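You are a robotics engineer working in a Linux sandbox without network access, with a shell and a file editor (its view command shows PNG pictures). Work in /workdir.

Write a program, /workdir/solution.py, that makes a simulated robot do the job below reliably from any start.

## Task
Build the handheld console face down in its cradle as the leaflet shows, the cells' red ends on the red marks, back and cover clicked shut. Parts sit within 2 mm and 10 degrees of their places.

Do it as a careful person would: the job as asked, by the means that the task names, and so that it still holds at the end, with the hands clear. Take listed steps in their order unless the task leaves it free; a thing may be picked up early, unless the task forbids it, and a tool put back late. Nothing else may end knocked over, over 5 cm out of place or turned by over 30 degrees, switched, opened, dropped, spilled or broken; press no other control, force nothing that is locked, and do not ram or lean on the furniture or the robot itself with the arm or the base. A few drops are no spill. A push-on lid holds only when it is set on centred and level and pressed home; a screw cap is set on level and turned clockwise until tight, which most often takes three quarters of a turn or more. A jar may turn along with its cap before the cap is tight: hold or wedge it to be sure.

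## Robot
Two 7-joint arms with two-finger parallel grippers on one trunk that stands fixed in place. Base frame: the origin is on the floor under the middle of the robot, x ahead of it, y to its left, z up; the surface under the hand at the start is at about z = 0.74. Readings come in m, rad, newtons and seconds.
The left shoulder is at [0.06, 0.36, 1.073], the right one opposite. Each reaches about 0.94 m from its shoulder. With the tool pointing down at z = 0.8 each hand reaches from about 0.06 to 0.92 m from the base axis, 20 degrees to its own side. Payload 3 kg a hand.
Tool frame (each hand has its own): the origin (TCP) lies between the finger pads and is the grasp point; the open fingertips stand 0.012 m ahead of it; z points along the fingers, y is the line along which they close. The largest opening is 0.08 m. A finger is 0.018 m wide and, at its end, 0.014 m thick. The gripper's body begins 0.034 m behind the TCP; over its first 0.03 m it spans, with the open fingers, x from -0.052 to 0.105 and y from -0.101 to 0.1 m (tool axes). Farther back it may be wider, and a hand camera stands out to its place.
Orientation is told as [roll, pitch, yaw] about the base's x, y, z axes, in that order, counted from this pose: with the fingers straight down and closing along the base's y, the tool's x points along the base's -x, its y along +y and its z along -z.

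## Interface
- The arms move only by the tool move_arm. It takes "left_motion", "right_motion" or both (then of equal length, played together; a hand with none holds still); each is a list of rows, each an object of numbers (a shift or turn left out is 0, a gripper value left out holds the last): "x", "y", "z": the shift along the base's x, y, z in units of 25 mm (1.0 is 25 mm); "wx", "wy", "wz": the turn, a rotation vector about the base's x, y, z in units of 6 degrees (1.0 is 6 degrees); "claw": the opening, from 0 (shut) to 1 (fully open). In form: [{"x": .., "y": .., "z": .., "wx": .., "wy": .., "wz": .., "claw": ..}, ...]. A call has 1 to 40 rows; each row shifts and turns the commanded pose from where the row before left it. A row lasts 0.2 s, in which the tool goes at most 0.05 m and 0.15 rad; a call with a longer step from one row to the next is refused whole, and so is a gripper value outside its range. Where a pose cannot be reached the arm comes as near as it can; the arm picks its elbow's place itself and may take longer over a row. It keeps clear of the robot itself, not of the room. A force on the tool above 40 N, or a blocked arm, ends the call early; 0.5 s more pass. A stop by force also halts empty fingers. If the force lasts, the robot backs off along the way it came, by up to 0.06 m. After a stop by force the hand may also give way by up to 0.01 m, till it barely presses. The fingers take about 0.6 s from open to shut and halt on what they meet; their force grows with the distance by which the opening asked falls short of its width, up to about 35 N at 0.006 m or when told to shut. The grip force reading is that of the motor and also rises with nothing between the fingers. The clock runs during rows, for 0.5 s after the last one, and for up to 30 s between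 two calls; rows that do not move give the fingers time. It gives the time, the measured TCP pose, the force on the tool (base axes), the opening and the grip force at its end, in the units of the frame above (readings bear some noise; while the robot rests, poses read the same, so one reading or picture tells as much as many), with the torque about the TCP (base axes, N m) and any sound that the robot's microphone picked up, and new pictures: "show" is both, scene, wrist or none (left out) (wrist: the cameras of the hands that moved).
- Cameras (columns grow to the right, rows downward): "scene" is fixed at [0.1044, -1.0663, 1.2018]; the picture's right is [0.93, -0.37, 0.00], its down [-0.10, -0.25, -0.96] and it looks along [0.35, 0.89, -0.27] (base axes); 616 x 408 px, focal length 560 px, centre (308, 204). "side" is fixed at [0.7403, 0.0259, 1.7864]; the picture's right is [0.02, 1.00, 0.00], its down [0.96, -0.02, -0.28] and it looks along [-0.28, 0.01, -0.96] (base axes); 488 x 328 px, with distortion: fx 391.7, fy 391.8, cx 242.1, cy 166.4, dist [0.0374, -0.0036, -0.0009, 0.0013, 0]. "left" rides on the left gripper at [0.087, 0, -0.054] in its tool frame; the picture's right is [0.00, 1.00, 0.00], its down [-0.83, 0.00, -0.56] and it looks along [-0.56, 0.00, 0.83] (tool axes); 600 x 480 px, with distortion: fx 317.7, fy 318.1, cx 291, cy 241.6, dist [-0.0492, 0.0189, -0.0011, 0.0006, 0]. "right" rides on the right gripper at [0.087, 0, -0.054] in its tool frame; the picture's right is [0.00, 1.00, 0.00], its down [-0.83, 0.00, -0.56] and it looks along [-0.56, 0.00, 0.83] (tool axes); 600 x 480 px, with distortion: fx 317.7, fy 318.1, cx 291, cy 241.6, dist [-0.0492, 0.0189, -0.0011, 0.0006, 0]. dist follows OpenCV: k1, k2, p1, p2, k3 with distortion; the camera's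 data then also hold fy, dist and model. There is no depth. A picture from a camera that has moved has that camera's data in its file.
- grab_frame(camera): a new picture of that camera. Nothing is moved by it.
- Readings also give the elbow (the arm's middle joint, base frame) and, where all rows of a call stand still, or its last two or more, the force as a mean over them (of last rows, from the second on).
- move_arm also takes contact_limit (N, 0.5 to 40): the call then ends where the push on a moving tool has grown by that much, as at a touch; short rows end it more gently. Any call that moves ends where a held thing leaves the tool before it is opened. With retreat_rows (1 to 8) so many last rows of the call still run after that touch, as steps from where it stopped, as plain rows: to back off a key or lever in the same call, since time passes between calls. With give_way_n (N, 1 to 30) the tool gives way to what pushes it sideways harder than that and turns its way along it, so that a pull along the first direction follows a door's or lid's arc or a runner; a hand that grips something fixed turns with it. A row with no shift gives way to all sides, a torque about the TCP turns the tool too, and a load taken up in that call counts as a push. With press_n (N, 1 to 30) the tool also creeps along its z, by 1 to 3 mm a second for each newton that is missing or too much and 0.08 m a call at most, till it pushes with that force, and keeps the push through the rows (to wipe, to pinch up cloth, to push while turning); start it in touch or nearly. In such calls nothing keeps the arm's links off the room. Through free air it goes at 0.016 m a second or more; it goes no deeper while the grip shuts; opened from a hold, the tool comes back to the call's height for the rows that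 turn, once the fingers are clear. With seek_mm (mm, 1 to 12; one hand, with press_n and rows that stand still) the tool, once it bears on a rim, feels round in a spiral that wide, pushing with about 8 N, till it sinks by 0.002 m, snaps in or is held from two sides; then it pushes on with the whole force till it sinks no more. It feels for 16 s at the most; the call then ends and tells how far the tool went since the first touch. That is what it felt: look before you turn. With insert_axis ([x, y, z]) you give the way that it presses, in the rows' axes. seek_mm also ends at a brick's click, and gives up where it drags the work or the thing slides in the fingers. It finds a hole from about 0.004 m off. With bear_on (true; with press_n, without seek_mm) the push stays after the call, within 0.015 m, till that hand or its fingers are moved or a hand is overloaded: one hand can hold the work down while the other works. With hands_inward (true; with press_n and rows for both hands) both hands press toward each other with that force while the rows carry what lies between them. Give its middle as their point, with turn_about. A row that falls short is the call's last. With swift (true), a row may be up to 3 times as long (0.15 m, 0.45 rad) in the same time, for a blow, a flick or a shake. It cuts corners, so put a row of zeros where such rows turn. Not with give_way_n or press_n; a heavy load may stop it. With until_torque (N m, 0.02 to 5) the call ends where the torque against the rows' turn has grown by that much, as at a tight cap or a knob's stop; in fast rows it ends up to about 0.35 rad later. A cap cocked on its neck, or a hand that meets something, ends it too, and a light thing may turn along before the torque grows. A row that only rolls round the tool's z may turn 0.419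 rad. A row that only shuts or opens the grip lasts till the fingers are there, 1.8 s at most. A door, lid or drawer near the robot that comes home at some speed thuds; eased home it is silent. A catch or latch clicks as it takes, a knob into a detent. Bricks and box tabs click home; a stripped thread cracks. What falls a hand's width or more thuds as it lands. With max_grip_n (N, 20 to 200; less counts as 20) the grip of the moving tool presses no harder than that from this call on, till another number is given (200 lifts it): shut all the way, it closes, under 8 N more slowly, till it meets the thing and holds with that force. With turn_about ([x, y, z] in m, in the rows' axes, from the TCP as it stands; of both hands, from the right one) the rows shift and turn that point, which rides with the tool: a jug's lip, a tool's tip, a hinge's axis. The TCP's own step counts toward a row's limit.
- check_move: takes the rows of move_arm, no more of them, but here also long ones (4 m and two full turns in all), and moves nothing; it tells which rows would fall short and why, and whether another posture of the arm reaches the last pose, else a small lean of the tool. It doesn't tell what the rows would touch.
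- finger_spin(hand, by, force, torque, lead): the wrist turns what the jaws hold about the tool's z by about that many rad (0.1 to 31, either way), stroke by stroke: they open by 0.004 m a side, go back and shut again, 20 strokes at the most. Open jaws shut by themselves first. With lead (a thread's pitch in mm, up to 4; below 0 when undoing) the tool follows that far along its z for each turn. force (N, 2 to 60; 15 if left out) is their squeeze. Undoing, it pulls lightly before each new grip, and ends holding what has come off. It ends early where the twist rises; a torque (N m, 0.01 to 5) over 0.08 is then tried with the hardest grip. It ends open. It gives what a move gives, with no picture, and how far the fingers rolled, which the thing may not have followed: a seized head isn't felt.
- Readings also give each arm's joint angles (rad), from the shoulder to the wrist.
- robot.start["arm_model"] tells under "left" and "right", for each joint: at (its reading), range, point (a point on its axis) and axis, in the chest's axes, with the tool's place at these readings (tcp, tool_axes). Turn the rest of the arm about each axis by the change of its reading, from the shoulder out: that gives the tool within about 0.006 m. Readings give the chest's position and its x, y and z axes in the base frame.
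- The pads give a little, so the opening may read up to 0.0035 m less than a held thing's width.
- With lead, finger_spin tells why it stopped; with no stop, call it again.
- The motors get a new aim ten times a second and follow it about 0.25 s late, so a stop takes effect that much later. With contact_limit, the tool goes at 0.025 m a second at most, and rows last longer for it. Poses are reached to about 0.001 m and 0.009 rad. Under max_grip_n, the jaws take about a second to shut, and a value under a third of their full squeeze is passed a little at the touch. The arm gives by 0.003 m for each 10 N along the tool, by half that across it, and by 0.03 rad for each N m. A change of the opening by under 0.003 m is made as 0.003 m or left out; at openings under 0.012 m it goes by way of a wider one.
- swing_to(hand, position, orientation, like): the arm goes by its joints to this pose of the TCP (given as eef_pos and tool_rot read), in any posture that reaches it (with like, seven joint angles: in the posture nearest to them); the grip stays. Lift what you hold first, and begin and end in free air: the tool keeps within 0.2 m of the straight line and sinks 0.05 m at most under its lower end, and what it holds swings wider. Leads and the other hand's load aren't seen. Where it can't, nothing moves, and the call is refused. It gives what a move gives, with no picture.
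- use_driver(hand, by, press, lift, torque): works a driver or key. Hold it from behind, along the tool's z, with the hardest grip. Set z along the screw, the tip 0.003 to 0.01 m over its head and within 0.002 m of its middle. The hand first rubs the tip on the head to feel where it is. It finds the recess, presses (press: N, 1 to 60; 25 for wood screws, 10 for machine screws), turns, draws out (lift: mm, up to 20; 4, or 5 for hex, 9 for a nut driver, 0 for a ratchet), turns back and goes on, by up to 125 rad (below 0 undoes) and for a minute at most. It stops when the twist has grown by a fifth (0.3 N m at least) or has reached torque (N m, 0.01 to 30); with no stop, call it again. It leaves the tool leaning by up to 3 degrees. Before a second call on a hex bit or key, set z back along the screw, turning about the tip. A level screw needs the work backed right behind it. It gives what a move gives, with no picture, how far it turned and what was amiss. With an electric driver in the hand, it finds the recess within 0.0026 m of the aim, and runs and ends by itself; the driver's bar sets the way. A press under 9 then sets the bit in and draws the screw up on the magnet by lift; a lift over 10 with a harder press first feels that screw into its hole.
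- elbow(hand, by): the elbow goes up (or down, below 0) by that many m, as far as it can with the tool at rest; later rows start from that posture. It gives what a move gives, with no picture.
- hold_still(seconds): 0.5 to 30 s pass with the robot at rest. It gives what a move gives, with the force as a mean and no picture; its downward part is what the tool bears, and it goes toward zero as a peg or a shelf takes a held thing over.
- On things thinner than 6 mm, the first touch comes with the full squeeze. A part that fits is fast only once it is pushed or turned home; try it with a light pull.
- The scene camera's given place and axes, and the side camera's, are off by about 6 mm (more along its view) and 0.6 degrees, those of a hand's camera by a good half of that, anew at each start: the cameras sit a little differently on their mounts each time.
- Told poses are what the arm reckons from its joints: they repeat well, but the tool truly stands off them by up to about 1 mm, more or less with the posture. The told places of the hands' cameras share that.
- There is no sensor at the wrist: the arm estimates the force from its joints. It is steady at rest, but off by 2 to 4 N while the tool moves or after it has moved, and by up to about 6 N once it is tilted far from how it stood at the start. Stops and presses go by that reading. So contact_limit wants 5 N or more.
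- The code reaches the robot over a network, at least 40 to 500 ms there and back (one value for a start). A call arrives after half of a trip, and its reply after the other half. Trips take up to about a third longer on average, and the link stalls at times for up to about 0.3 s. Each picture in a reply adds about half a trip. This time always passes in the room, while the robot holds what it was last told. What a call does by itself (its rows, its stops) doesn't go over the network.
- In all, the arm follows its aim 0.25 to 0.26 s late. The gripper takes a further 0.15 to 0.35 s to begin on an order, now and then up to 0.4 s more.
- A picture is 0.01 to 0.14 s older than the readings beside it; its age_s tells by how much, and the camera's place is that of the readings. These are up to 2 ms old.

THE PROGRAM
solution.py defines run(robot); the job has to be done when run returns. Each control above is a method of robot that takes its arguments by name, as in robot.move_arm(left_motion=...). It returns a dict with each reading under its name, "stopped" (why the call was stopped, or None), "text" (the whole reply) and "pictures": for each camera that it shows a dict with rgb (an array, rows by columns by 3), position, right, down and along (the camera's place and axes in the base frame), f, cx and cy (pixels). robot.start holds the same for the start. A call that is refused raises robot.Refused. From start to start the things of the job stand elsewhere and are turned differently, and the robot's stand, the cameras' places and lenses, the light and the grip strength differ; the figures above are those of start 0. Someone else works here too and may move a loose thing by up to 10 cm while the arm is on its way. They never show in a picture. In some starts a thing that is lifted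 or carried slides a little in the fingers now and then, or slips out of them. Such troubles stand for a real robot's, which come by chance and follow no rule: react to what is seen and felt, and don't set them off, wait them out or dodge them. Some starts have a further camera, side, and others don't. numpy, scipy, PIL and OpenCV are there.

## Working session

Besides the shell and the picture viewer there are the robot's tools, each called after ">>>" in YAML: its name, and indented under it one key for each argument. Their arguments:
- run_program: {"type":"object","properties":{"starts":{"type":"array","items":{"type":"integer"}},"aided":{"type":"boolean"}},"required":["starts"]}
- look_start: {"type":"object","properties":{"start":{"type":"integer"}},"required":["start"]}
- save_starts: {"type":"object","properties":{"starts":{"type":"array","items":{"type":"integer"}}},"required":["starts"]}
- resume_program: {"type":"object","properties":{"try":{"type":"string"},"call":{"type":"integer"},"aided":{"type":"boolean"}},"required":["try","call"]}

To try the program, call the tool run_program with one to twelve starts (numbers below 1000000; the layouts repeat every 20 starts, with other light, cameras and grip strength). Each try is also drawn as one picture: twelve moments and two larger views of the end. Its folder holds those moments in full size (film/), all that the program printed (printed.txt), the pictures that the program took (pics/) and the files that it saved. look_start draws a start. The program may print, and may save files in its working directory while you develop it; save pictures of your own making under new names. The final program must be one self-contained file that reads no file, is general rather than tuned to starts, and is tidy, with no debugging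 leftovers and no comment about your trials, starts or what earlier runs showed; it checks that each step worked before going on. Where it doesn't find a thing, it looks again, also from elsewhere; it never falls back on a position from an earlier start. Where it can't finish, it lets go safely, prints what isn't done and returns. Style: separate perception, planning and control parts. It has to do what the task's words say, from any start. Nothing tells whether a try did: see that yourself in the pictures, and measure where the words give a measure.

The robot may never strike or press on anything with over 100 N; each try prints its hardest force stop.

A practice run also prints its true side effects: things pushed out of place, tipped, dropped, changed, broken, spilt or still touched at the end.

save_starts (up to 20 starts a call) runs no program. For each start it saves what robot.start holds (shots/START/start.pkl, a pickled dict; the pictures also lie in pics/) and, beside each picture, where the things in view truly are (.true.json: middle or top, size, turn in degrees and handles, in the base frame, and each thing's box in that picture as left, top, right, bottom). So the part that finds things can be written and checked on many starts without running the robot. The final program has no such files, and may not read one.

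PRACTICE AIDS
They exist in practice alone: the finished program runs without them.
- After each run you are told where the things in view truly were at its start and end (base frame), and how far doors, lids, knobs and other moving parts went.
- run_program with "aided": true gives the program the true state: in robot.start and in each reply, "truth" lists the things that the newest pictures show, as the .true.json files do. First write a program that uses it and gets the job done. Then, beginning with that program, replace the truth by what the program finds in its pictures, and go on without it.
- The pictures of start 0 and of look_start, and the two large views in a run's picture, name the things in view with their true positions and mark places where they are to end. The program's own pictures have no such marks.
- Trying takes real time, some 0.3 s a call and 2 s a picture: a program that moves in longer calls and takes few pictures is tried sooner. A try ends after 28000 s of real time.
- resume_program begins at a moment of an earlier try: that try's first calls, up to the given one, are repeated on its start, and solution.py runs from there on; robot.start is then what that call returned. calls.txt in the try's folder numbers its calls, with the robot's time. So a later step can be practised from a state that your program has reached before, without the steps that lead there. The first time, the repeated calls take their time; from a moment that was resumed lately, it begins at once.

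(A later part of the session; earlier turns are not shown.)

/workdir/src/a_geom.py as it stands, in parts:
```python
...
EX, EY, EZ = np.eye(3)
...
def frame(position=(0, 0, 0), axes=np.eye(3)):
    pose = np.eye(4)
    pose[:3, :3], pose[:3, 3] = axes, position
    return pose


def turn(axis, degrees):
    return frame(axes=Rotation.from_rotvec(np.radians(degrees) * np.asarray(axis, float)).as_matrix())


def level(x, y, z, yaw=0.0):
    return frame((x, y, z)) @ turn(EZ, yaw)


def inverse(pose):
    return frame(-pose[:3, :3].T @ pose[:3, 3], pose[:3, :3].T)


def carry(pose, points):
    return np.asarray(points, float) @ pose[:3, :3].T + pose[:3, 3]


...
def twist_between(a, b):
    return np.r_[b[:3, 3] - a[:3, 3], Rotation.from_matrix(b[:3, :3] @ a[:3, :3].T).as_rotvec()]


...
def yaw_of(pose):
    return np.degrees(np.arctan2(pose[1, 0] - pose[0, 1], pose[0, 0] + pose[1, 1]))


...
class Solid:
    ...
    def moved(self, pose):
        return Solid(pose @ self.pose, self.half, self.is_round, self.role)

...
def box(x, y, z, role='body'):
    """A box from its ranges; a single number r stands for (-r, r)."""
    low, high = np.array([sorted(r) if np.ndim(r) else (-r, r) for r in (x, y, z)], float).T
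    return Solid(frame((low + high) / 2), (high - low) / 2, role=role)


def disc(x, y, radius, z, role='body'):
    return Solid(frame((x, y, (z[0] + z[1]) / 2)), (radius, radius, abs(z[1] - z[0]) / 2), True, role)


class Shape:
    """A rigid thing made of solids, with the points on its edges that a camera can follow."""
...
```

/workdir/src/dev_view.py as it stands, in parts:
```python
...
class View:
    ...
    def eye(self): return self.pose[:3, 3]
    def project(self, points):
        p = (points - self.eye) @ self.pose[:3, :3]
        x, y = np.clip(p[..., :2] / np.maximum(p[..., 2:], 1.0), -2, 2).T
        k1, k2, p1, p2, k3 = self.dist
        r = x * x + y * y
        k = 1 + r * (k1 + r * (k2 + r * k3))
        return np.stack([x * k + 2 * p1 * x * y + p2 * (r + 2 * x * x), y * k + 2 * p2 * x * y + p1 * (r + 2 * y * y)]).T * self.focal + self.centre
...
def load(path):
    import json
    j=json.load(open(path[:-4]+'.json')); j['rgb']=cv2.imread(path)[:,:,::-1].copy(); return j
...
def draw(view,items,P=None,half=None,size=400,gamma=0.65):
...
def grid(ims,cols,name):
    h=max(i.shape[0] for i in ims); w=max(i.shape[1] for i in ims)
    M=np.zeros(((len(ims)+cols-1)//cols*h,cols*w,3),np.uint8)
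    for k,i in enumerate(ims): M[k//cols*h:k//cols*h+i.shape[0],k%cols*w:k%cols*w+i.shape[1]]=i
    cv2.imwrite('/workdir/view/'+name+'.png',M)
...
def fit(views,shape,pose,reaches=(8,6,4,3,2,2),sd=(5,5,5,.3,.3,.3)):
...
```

View /workdir/view/a.png

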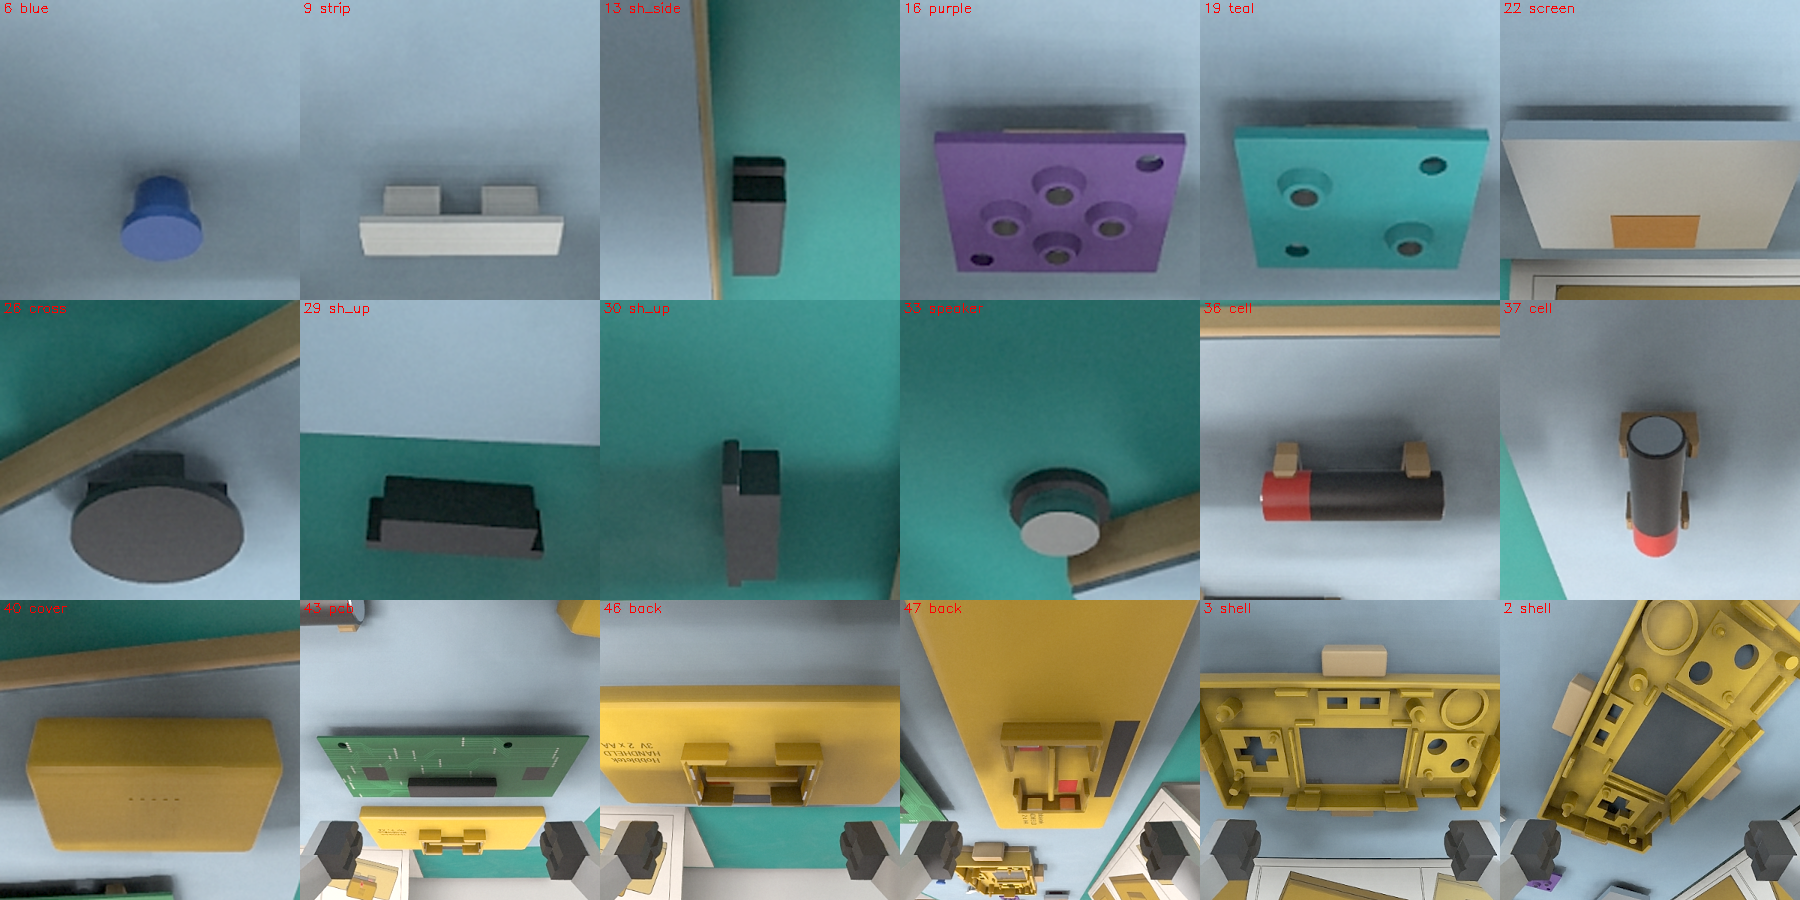

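View /workdir/view/b.png

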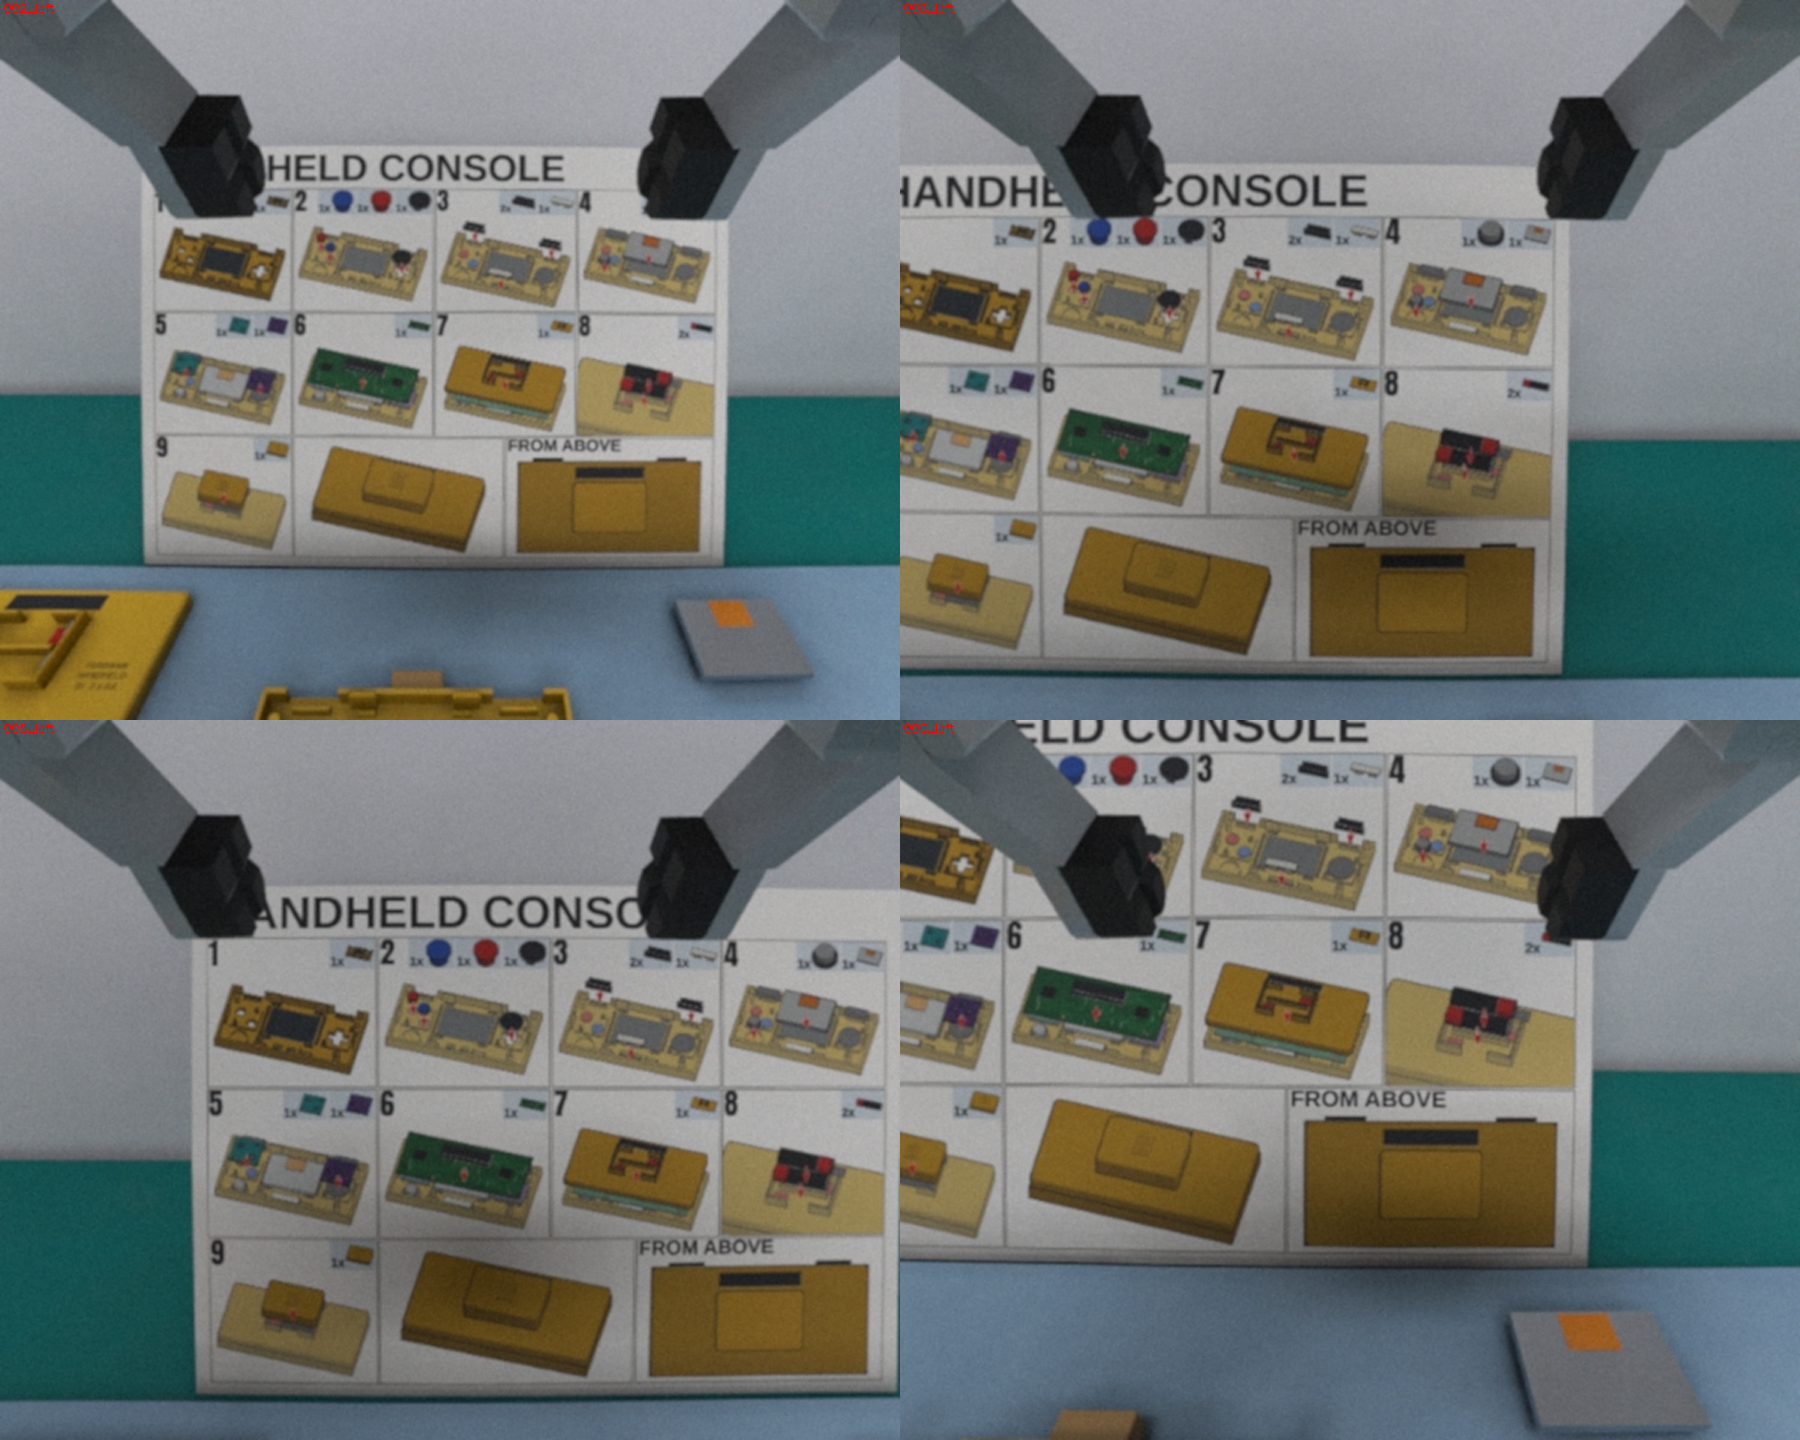

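```bash
cd /workdir && cat tools/m5.py; cat runs/006_start10/printed.txt | cut -c1-70 | sed -n '1,45p'; python3 - <<'E'
import pickle
d=pickle.load(open('shots/0/start.pkl','rb'))
print(d.keys()); print(d['arm_model']['left'])
E
```

```text
import sys,pickle; sys.path.insert(0,'src')
from dev_view import *
from b_models import *
np.set_printoptions(precision=2,suppress=True,linewidth=150)
log=pickle.load(open('data/log10.pkl','rb'))
sh=Shape(front_shell_solids(),1.5)
M=pickle.load(open('data/mount10.pkl','rb'))
V=[View(e[4]) for e in log if e[0]=='shell']
rough=Shape([box(40,80,(0,2.5)),box((-12,28),29,(0,2.5),'print'),box((-40,-37.5),80,(0,13.5)),box(40,(77.5,80),(0,13.5)),box(40,(-77.5,-80),(0,13.5))],2)
keep=[v.smooth for v in V]
for v in V: s=v.smooth; v.smooth=np.repeat((200*(s[...,0]-s[...,2])/(s.sum(2)+20))[...,None],3,2)
pose,mount,offs,res=calibrate(V,rough,level(587,91,760),np.eye(4),slop=0.15,reaches=(20,20,16,12,8,6,4))
for v,k in zip(V,keep): v.smooth=k
pose,mount,offs,res=calibrate(V,sh,pose,mount,slop=0.15,reaches=(4,3,3,2,2,2))
print(pose[:3,3],twist_between(np.eye(4),pose)[3:]*57.3,twist_between(np.eye(4),mount)*[1,1,1,57.3,57.3,57.3],res,offs[:,:3].T); M['right']=mount
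pickle.dump(M,open('data/mount10.pkl','wb'))
src=open('tools/m3.py').read(); exec(src[src.index('G=lambda'):src.index('ims=[]')])
J[3]=('sh_side',shoulder,dict(L=15.5,t=1.6,f0=0,f1=10,l=13,w=4.5,b0=0),J[3][3])
def cell(p): g=G(p); return [s.moved(turn(EY,90)) for s in (disc(0,0,g.R,(-g.a,g.b)),disc(0,0,g.r,(0,g.n)))]
def cover(p): g=G(p); return [box(g.a,g.b,(0,g.h))]
def pcb(p): g=G(p); return [box((g.x0,g.x1),g.b,(-g.t,0)),box((g.s0,g.s1),g.sl,(0,g.sh)),disc(g.hx,g.h1,g.hr,(-3,0),'hole'),disc(g.hx,g.h2,g.hr,(-3,0),'hole')]+[box((g.c0,g.c1),(k*g.c2,k*g.c3),(-1,0),'print') for k in(1,-1)]
def back(p):
    g=G(p); s=[box(g.a,g.b,(0,g.h)),box((g.k0,g.k1),g.kl,(0,g.h),'print'),box((g.bx-g.rw,g.bx+g.rw),g.rl,(0,g.rh))]
    for k in(1,-1):
        s+=[box((g.bx-g.wo,g.bx+g.wo),(k*g.ei,k*g.eo),(0,g.H)),box((g.bx-k*g.m0,g.bx-k*g.m1),(k*g.m2,k*g.m3),(0,g.h),'print')]
        s+=[box((g.bx+j*g.wi,g.bx+j*g.wo),(k*g.gap,k*g.eo),(0,g.H2)) for j in(1,-1)]
        s+=[box((g.bx+j*g.c0,g.bx+j*g.c1),(k*g.ci,k*g.ei),(0,g.ch)) for j in(1,-1)]
    return s
J+=[('cell',cell,dict(R=7.1,a=25,b=24,r=2.5,n=25),level(446,176,766,-90)),
('cover',cover,dict(a=32,b=22,h=18),level(438,394,754,83)),
('pcb',pcb,dict(x0=-31,x1=31,b=72,t=1.6,s0=5.4,s1=19,sl=28,sh=7,hx=-25,h1=30,h2=-60,hr=2.4,c0=-5,c1=9,c2=41,c3=55),level(542,321,764.6)),
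('back',back,dict(a=40,b=80,h=10,k0=24,k1=34,kl=31,bx=0,rw=1.,rl=21,rh=17,wo=18.8,wi=16.8,ei=26.8,eo=28.8,H=23,H2=23,gap=10,m0=4,m1=14,m2=12,m3=23,c0=5,c1=13,ci=25.5,ch=21),level(647,321,754))]
ims=[]
for name,make,par,pose in J[-2:]:
    V=[View(e[4],M[e[1]]) for e in log if e[0]==name][:4 if name in('back','cell') else 3]
    for it in range(5):
        pose=fit(V,Shape(make(par),0.7),pose,reaches=(8,6,4,3) if it==0 else (3,2),sd=(5,5,5,.003,.003,.3) if name not in('back','pcb') else (.3,.3,.1,.001,.001,.002))
        par,sd=metrology(V,[pose]*len(V),make,par,reaches=(2,2) if it>1 else (4,3),fixed=('t',))
    print(name,pose[:3,3],round(yaw_of(pose),1),round(tilt_of(pose),1)); show(par,sd)
    s=Shape(make(par),0.7)
    if name in('pcb','back'): ims+=[draw(v,[(s,pose)],carry(pose,[0,0,8]),45,480) for v in V[:3]]
grid(ims,3,'a')
arrive [ 0.5 -0.2 -0.4] [0. 0. 0.] [0.236, 0.15, 0.227, 2.532, -0.077,
A [ 0.4 -0.6 -0.3] [0. 0. 0.] [0.272, 0.325, 0.168, 2.512, -0.173, 0.3
A [ 0.  -0.3  0.2] [0. 0. 0.] [0.274, 0.323, 0.169, 2.512, -0.173, 0.3
A [ 0.4 -0.4 -0.3] [0. 0. 0.] [0.274, 0.325, 0.168, 2.512, -0.173, 0.3
A [ 0.  -0.3  0.1] [0. 0. 0.] [0.276, 0.323, 0.168, 2.512, -0.171, 0.3
Bx0.2 [ 0.3 -0.5 -0.3] [0. 0. 0.] [0.276, 0.325, 0.166, 2.51, -0.171, 
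Bx0.4 [ 0.1 -0.5  0.1] [0. 0. 0.] [0.276, 0.323, 0.166, 2.512, -0.169,
Bx0.6 [ 0.1 -0.5 -0.5] [0. 0. 0.] [0.276, 0.325, 0.166, 2.51, -0.171, 
Bx0.8 [ 0.6 -0.2  0.3] [0. 0. 0.] [0.278, 0.325, 0.166, 2.508, -0.169,
Bx1.0 [ 0.2 -0.6  0.1] [0. 0. 0.] [0.278, 0.325, 0.164, 2.51, -0.169, 
Bx1.2 [ 0.2 -0.6  0.1] [0. 0. 0.] [0.278, 0.325, 0.164, 2.508, -0.168,
By0.2 [ 0.5 -0.6  0.4] [0. 0. 0.] [0.279, 0.323, 0.164, 2.512, -0.168,
By0.4 [ 0.5 -0.9  0.2] [0. 0. 0.] [0.279, 0.323, 0.164, 2.512, -0.168,
By0.6 [ 0.1 -0.3  0.1] [0. 0. 0.] [0.281, 0.323, 0.162, 2.512, -0.168,
By0.8 [ 0.3 -0.3  0.4] [0. 0. 0.] [0.281, 0.323, 0.162, 2.51, -0.166, 
By1.0 [ 0.2 -0.7  0. ] [0. 0. 0.] [0.283, 0.323, 0.162, 2.512, -0.166,
By1.2 [ 0.1 -0.5 -0.2] [0. 0. 0.] [0.283, 0.325, 0.162, 2.51, -0.166, 
Cy0 [ 0.3 -0.4 -0.2] [0. 0. 0.] [0.283, 0.323, 0.161, 2.512, -0.166, 0
Cy0.3 [ 0.2 -0.7  0.2] [0. 0. 0.] [0.283, 0.323, 0.161, 2.512, -0.164,
Cy0.6 [ 0.4 -0.5 -0.1] [0. 0. 0.] [0.283, 0.323, 0.161, 2.51, -0.166, 
Cy0.9 [ 0.8 -0.3  0.1] [0. 0. 0.] [0.284, 0.325, 0.161, 2.51, -0.164, 
dn [ 0.2 -0.4  0.2] [0. 0. 0.] [0.283, 0.323, 0.161, 2.512, -0.164, 0.
dn [ 0.2  0.  -0.2] [0. 0. 0.] [0.284, 0.325, 0.159, 2.512, -0.166, 0.
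dn [ 0.2 -0.1  0.3] [0. 0. 0.] [0.284, 0.325, 0.159, 2.512, -0.166, 0.
dn [ 0.3 -0.2 -0.3] [0. 0. 0.] [0.284, 0.328, 0.159, 2.51, -0.168, 0.3
dn [ 0.3 -0.2  0.2] [0. 0. 0.] [0.284, 0.328, 0.159, 2.51, -0.168, 0.3
dn [ 0.2 -0.4 -0.4] [0. 0. 0.] [0.286, 0.332, 0.157, 2.51, -0.169, 0.3
dn [ 0.3 -0.4  0.1] [0. 0. 0.] [0.286, 0.332, 0.157, 2.51, -0.168, 0.3
dn [ 0.2 -0.2 -0.4] [0. 0. 0.] [0.286, 0.333, 0.155, 2.51, -0.169, 0.3
y [ 0.3 -0.2 -0.2] [0. 0. 0.] [0.286, 0.333, 0.155, 2.51, -0.169, 0.30
y [ 0.2 -0.5 -0.3] [0. 0. 0.] [0.286, 0.333, 0.155, 2.51, -0.169, 0.30
y [ 0.2 -0.8 -0.3] [0. 0. 0.] [0.286, 0.333, 0.155, 2.51, -0.169, 0.30
y [ 0.7 -0.4 -0.4] [0. 0. 0.] [0.288, 0.335, 0.155, 2.506, -0.169, 0.3
y [ 0.7 -0.7 -0.3] [0. 0. 0.] [0.288, 0.335, 0.155, 2.506, -0.169, 0.3
y [ 0.  -0.3 -0.1] [0. 0. 0.] [0.29, 0.335, 0.155, 2.508, -0.169, 0.30
y [ 0.  -0.6 -0.2] [0. 0. 0.] [0.29, 0.335, 0.155, 2.508, -0.169, 0.30
y [ 0.  -0.9 -0.2] [0. 0. 0.] [0.29, 0.335, 0.155, 2.508, -0.169, 0.30
arrive [-0.3  0.6  0.2] [0. 0. 0.] [0.295, 0.801, 0.089, 1.422, -0.08,
A [ 0.   0.4 -0.1] [ 0. -2.  0.] [0.302, 0.908, 0.08, 1.4, -0.087, 0.8
A [0.2 0.5 0. ] [ 0. -2.  0.] [0.302, 0.908, 0.08, 1.4, -0.087, 0.834,
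A [0.1 0.7 0. ] [ 0. -2.  0.] [0.302, 0.908, 0.08, 1.4, -0.086, 0.836,
A [0.4 0.9 0.3] [ 0. -2.  0.] [0.302, 0.908, 0.079, 1.4, -0.084, 0.838
Bx0.2 [ 0.2  0.2 -0.1] [ 0. -2.  0.] [0.304, 0.908, 0.079, 1.4, -0.084
Bx0.4 [0.2 0.4 0. ] [ 0. -4.  0.] [0.304, 0.908, 0.079, 1.4, -0.084, 0
Bx0.6 [0.4 0.2 0.6] [ 0. -4.  0.] [0.305, 0.908, 0.077, 1.398, -0.082,
dict_keys(['stopped', 'text', 't', 'left_eef_pos', 'left_tool_rot', 'left_force', 'left_wrist_torque', 'left_gripper_width', 'left_gripper_force', 'left_joint angles', 'left_elbow', 'right_eef_pos', 'right_tool_rot', 'right_force', 'right_wrist_torque', 'right_gripper_width', 'right_gripper_force', 'right_joint angles', 'right_elbow', 'chest position', 'chest axes', 'pictures', 'arm_model'])
{'at': [0.13998, -0.16371, 0.09948, 2.19807, 0.0178, 1.10689, 0.23003], 'range': [[-2.86234, 2.86234], [-1.72788, 1.72788], [-2.86234, 2.86234], [0.10472, 3.03687], [-2.86234, 2.86234], [-0.57596, 3.12414], [-3.64774, 2.07694]], 'point': [[0.06, 0.36, 0.0], [0.06, 0.36, 0.0], [0.009, 0.3672, 0.3118], [0.0881, 0.3478, 0.3252], [0.458, 0.2596, 0.227], [0.458, 0.2596, 0.227], [0.5436, 0.2396, 0.1199]], 'axis': [[0.0, 0.0, -1.0], [0.1394, 0.9902, 0.0], [0.1614, -0.0227, -0.9866], [0.2359, 0.9717, 0.0162], [-0.8706, 0.2039, 0.4478], [0.2282, 0.9736, 0.0003], [0.0003, -0.0004, 1.0]], 'slides': [False, False, False, False, False, False, False], 'tcp': [0.5436, 0.2396, 0.0199], 'tool_axes': [[-1.0, 0.0001, 0.0003], [0.0001, 1.0, 0.0004], [-0.0003, 0.0004, -1.0]]}
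```

```bash
cd /workdir && cat > src/b_models.py <<'E'
from a_geom import *

# ======================================================================
# The kit. Each part is drawn as it lies in the finished console, with its
# origin in the middle of its underside; x points to the shoulder keys.
# ======================================================================

SIDES = (-1, 1)


def front_shell_solids():
    solids = [box(40, 80, (0, 2.5)), box((-12, 28), 29, (0, 2.5), 'print'),
              box((-40, -37.5), 80, (0, 13.5)), box((37.5, 40), 40.5, (0, 13.5)),
              box((-12, 20), (-70, -38), (0, 6)), box((-10.5, 19.5), (38, 70), (0, 6)), box((-33, -21), 17, (0, 6)),
              box((-7.9, 15.9), (-58.4, -49.6), (-1, 6), 'hole'), box((-0.4, 8.4), (-65.9, -42.1), (-1, 6), 'hole'),
              disc(-2, 46, 5.3, (-1, 6), 'hole'), disc(11, 62, 5.3, (-1, 6), 'hole'),
              disc(-24.5, 55, 11.5, (0, 6)), disc(-24.5, 55, 9.4, (2.5, 6), 'hole')]
    for s in SIDES:
        solids += [box(40, (77.5 * s, 80 * s), (0, 13.5)), box((37.5, 40), (67.5 * s, 80 * s), (0, 13.5)),
                   box((-29.9, -24.1), (3.1 * s, 12.9 * s), (-1, 6), 'hole'), disc(25.6, 70 * s, 2.55, (0, 13.5)),
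                   box((-12, 28), (31.4 * s, 33.3 * s), (0, 6)), box((-16.4, -14.4), (20 * s, 30 * s), (0, 6)),
                   box((30.4, 32.5), (20 * s, 30 * s), (0, 6)), box((31.3, 33.5), (44 * s, 64 * s), (0, 8)),
                   box((34.3, 36.9), (20 * s, 34 * s), (0, 16.8)), box((-36.9, -34.3), (20 * s, 34 * s), (0, 16.8)),
                   box(8, (74.3 * s, 76.9 * s), (0, 16.8))]
    for y in (30, -60):
        solids += [disc(-25, y, 4, (0, 13.5)), disc(-25, y, 2, (0, 19))]
    for x, y in ((-6.5, 64), (15.5, 44), (-8.5, -41.5), (16.5, -66.5)):
        solids += [disc(x, y, 2.7, (0, 8.2)), disc(x, y, 1.5, (0, 12))]
    return solids


def back_shell_solids():
    solids = [box(40, 80, (0, 9.5)), box((24, 36), 31, (0, 9.5), 'print'), box(1, 21.5, (0, 17))]
    for s in SIDES:
        solids += [box(18.8, (26.7 * s, 28.5 * s), (0, 23)), box((-4 * s, -14 * s), (12 * s, 23 * s), (0, 9.5), 'print')]
        solids += [box((17 * t, 18.8 * t), (10 * s, 28.5 * s), (0, 23)) for t in SIDES]
    return solids


def pad_solids(holes, domes):
    return ([box(16.5, 17, (0, 2))] + [disc(x, y, 1.9, (-1, 2), 'hole') for x, y in holes]
            + [disc(x, y, 3.3, (0, 4)) for x, y in domes] + [disc(x, y, 1.9, (0, 4), 'print') for x, y in domes])


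SOLIDS = dict(
    key=[disc(0, 0, 6.5, (8, 10)), disc(0, 0, 4.9, (0, 8))],
    cross=[disc(0, 0, 14, (8, 10)), box(11.5, 4, (0, 8)), box(4, 11.5, (0, 8))],
    shoulder=[box((-4.5, -2.9), 15.5, (0, 10)), box((-2.9, 4.5), 13, (0, 10))],
    strip=[box(4.5, 16, (8.5, 10)), box(2.5, (3.5, 12.5), (0, 8.5)), box(2.5, (-12.5, -3.5), (0, 8.5))],
    speaker=[disc(0, 0, 9, (0, 3)), disc(0, 0, 6.8, (3, 8))],
    screen=[box(22, 31, (0, 5.5)), box((7, 22), 10, (0, 5.5), 'print')],
    teal=pad_solids([(-11, 10), (11, -10)], [(6.5, 8), (-6.5, -8)]),
    purple=pad_solids([(-12.5, 12.5), (12.5, -12.5)], [(8, 0), (-8, 0), (0, 8), (0, -8)]),
    pcb=[box(31, 72, (0, 1.6)), box((5.4, 18.9), 27.8, (0, 8.6)), disc(-25, 30, 2.4, (-1, 1.6), 'hole'),
         disc(-25, -60, 2.4, (-1, 1.6), 'hole')],
    back=back_shell_solids(),
    cell=[s.moved(frame((0, 0, 7)) @ turn(EX, -90)) for s in (disc(0, 0, 7, (-25, 24)), disc(0, 0, 2.5, (24, 25)))],
    cover=[box(22, 32, (0, 18))])
E
cat > tools/m6.py <<'E'
import sys,pickle; sys.path.insert(0,'src')
from dev_view import *
from b_models import *
np.set_printoptions(precision=2,suppress=True,linewidth=150)
log=pickle.load(open('data/log10.pkl','rb'))
M=pickle.load(open('data/mount10.pkl','rb'))
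J=[('blue','key',level(490,38,754),9),('strip','strip',level(516,-28,754,-124+90),20),('cross','cross',level(475,-257,754,-127),18),('speaker','speaker',level(707,-279,740),13),('sh_up','shoulder',level(558,-297,740,-3+90),20)]
ims=[]
for name,k,pose,half in J:
    V=[View(e[4],M[e[1]]) for e in log if e[0]==name]
    s=Shape(SOLIDS[k],0.7)
    if k=='key':
        for P in (level(490,38,754),level(417,38,754)):
            if np.linalg.norm(V[0].project(P[:3,3])-V[0].centre)<40: pose=P
    pose=fit(V,s,pose,sd=(5,5,5,.003,.003,.3))
    print(name,pose[:3,3],yaw_of(pose))
    ims+=[draw(v,[],carry(pose,[0,0,5]),half,360) for v in V[1:3]]+[draw(v,[(s,pose)],carry(pose,[0,0,5]),half,360) for v in V[1:3]]
grid(ims[:16],4,'a')
E
python3 tools/m6.py
```

```text
blue [490.83  37.92 753.41] -0.012122129749223368
strip [517.04 -28.02 753.34] -33.428207134020674
cross [ 475.9  -257.31  753.19] -128.2133718974371
speaker [ 707.84 -279.12  739.64] -0.16799467288372588
sh_up [ 558.86 -297.7   739.49] 87.16931779716377
```

View /workdir/view/a.png

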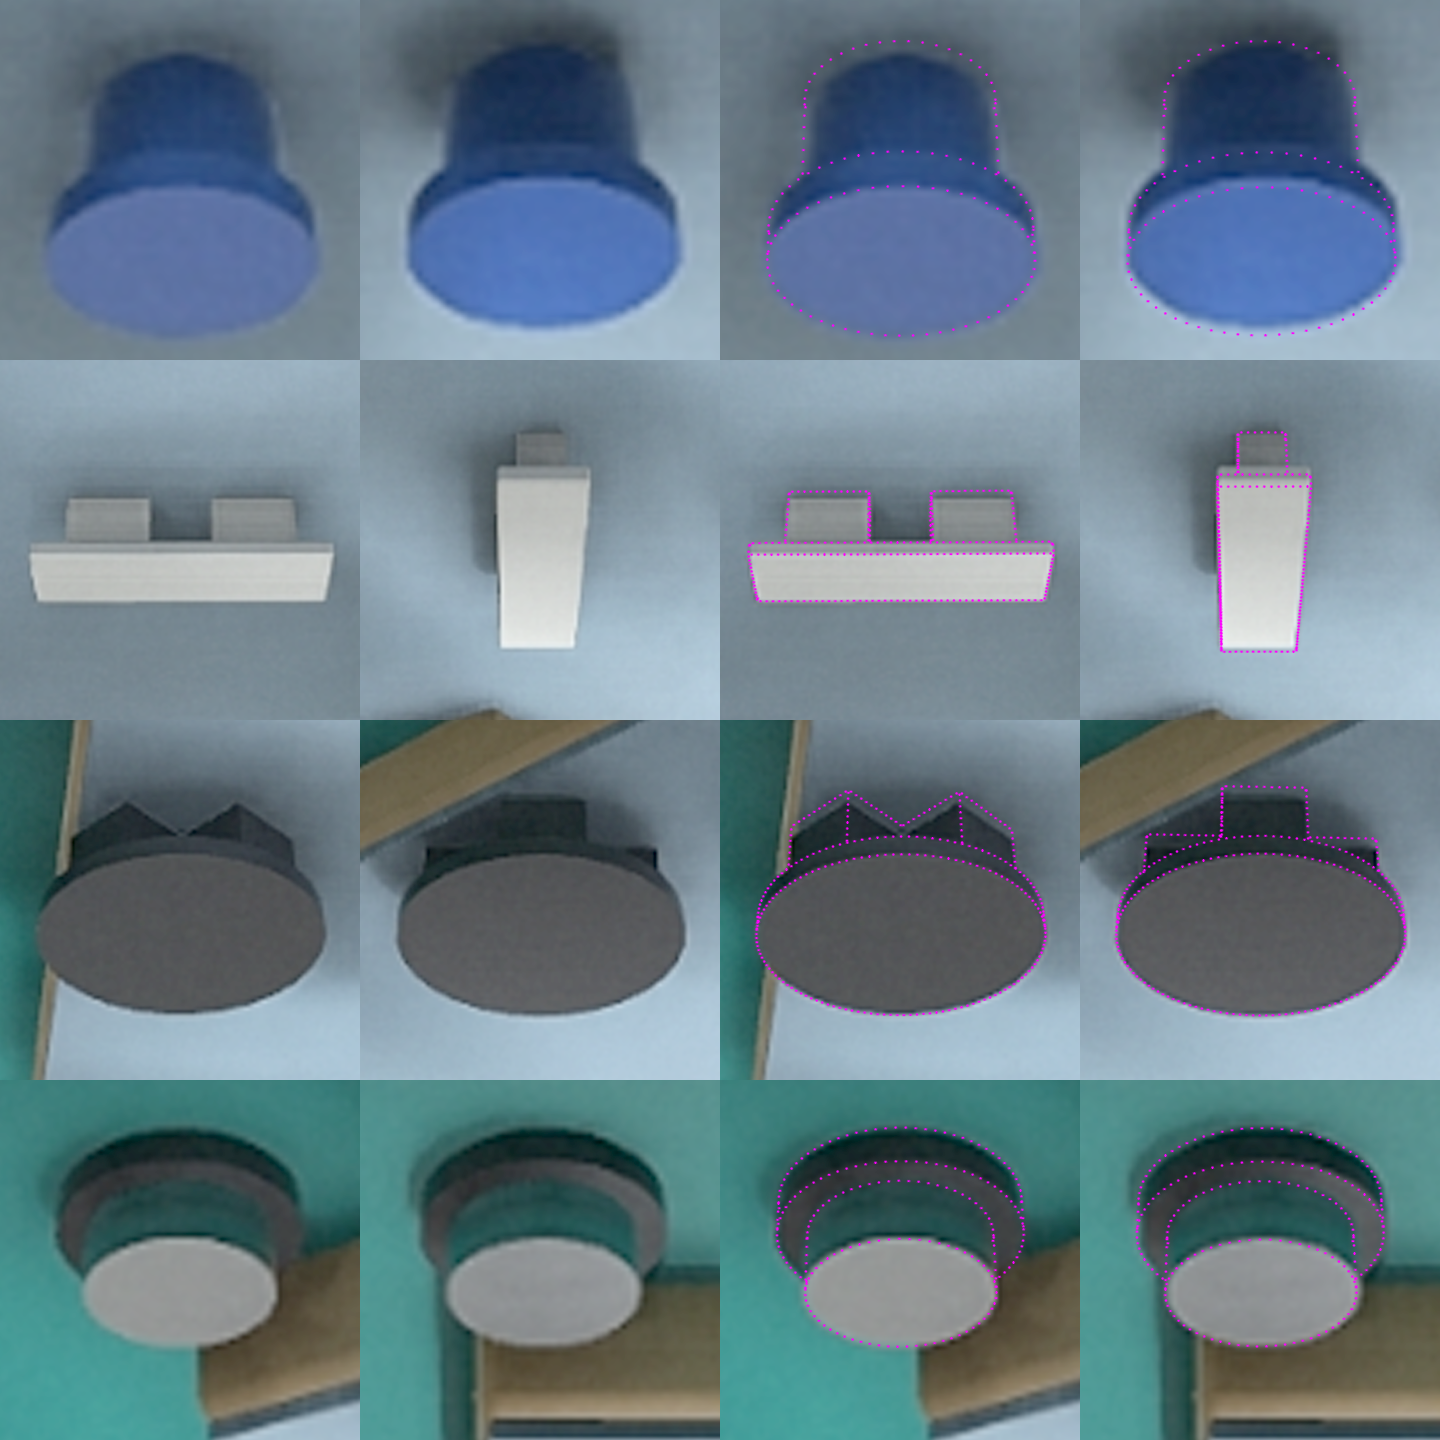

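```bash
cd /workdir && cat > tools/m7.py <<'E'
import sys,pickle; sys.path.insert(0,'src')
from dev_view import *
np.set_printoptions(precision=2,suppress=True,linewidth=150)
log=pickle.load(open('data/log10.pkl','rb'))
M=pickle.load(open('data/mount10.pkl','rb'))
NOM=frame((87,0,-54),np.array([[0,1,0],[-0.8269,0,-0.5624],[-0.5624,0,0.8269]]).T)
ims=[]
for i in (5,12,35,39):
    e=log[i]; v=View(e[4],M[e[1]]); T=v.told@inverse(NOM)
    for s in (-1,1):
        sh=Shape([box(8.75,(s*40,s*54.5),(-5.6,12.2))],1.0)
        ims.append(draw(v,[(sh,T)] if i in(12,39) else [],carry(T,[0,s*47,3]),20,400,0.5))
grid(ims,4,'a')
print(twist_between(np.eye(4),M['left'])*[1,1,1,57.3,57.3,57.3],twist_between(np.eye(4),M['right'])*[1,1,1,57.3,57.3,57.3])
d=pickle.load(open('shots/0/start.pkl','rb')); p=d['pictures']['left']; print({k:v for k,v in p.items() if k!='rgb'})
E
python3 tools/m7.py
```

```text
[ 0.14 -0.53 -0.39 -0.52 -0.21 -0.03] [-1.33  1.51  3.27 -0.08  0.21 -0.26]
{'position': array([0.46, 0.24, 1.15]), 'right': array([-0.,  1., -0.]), 'down': array([0.83, 0.  , 0.56]), 'along': array([ 0.56,  0.  , -0.83]), 'f': 317.7, 'cx': 291.0, 'cy': 241.6, 'fy': 318.1, 'dist': array([-0.05,  0.02, -0.  ,  0.  ,  0.  ]), 'model': 'radial', 'age_s': 0.028}
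```

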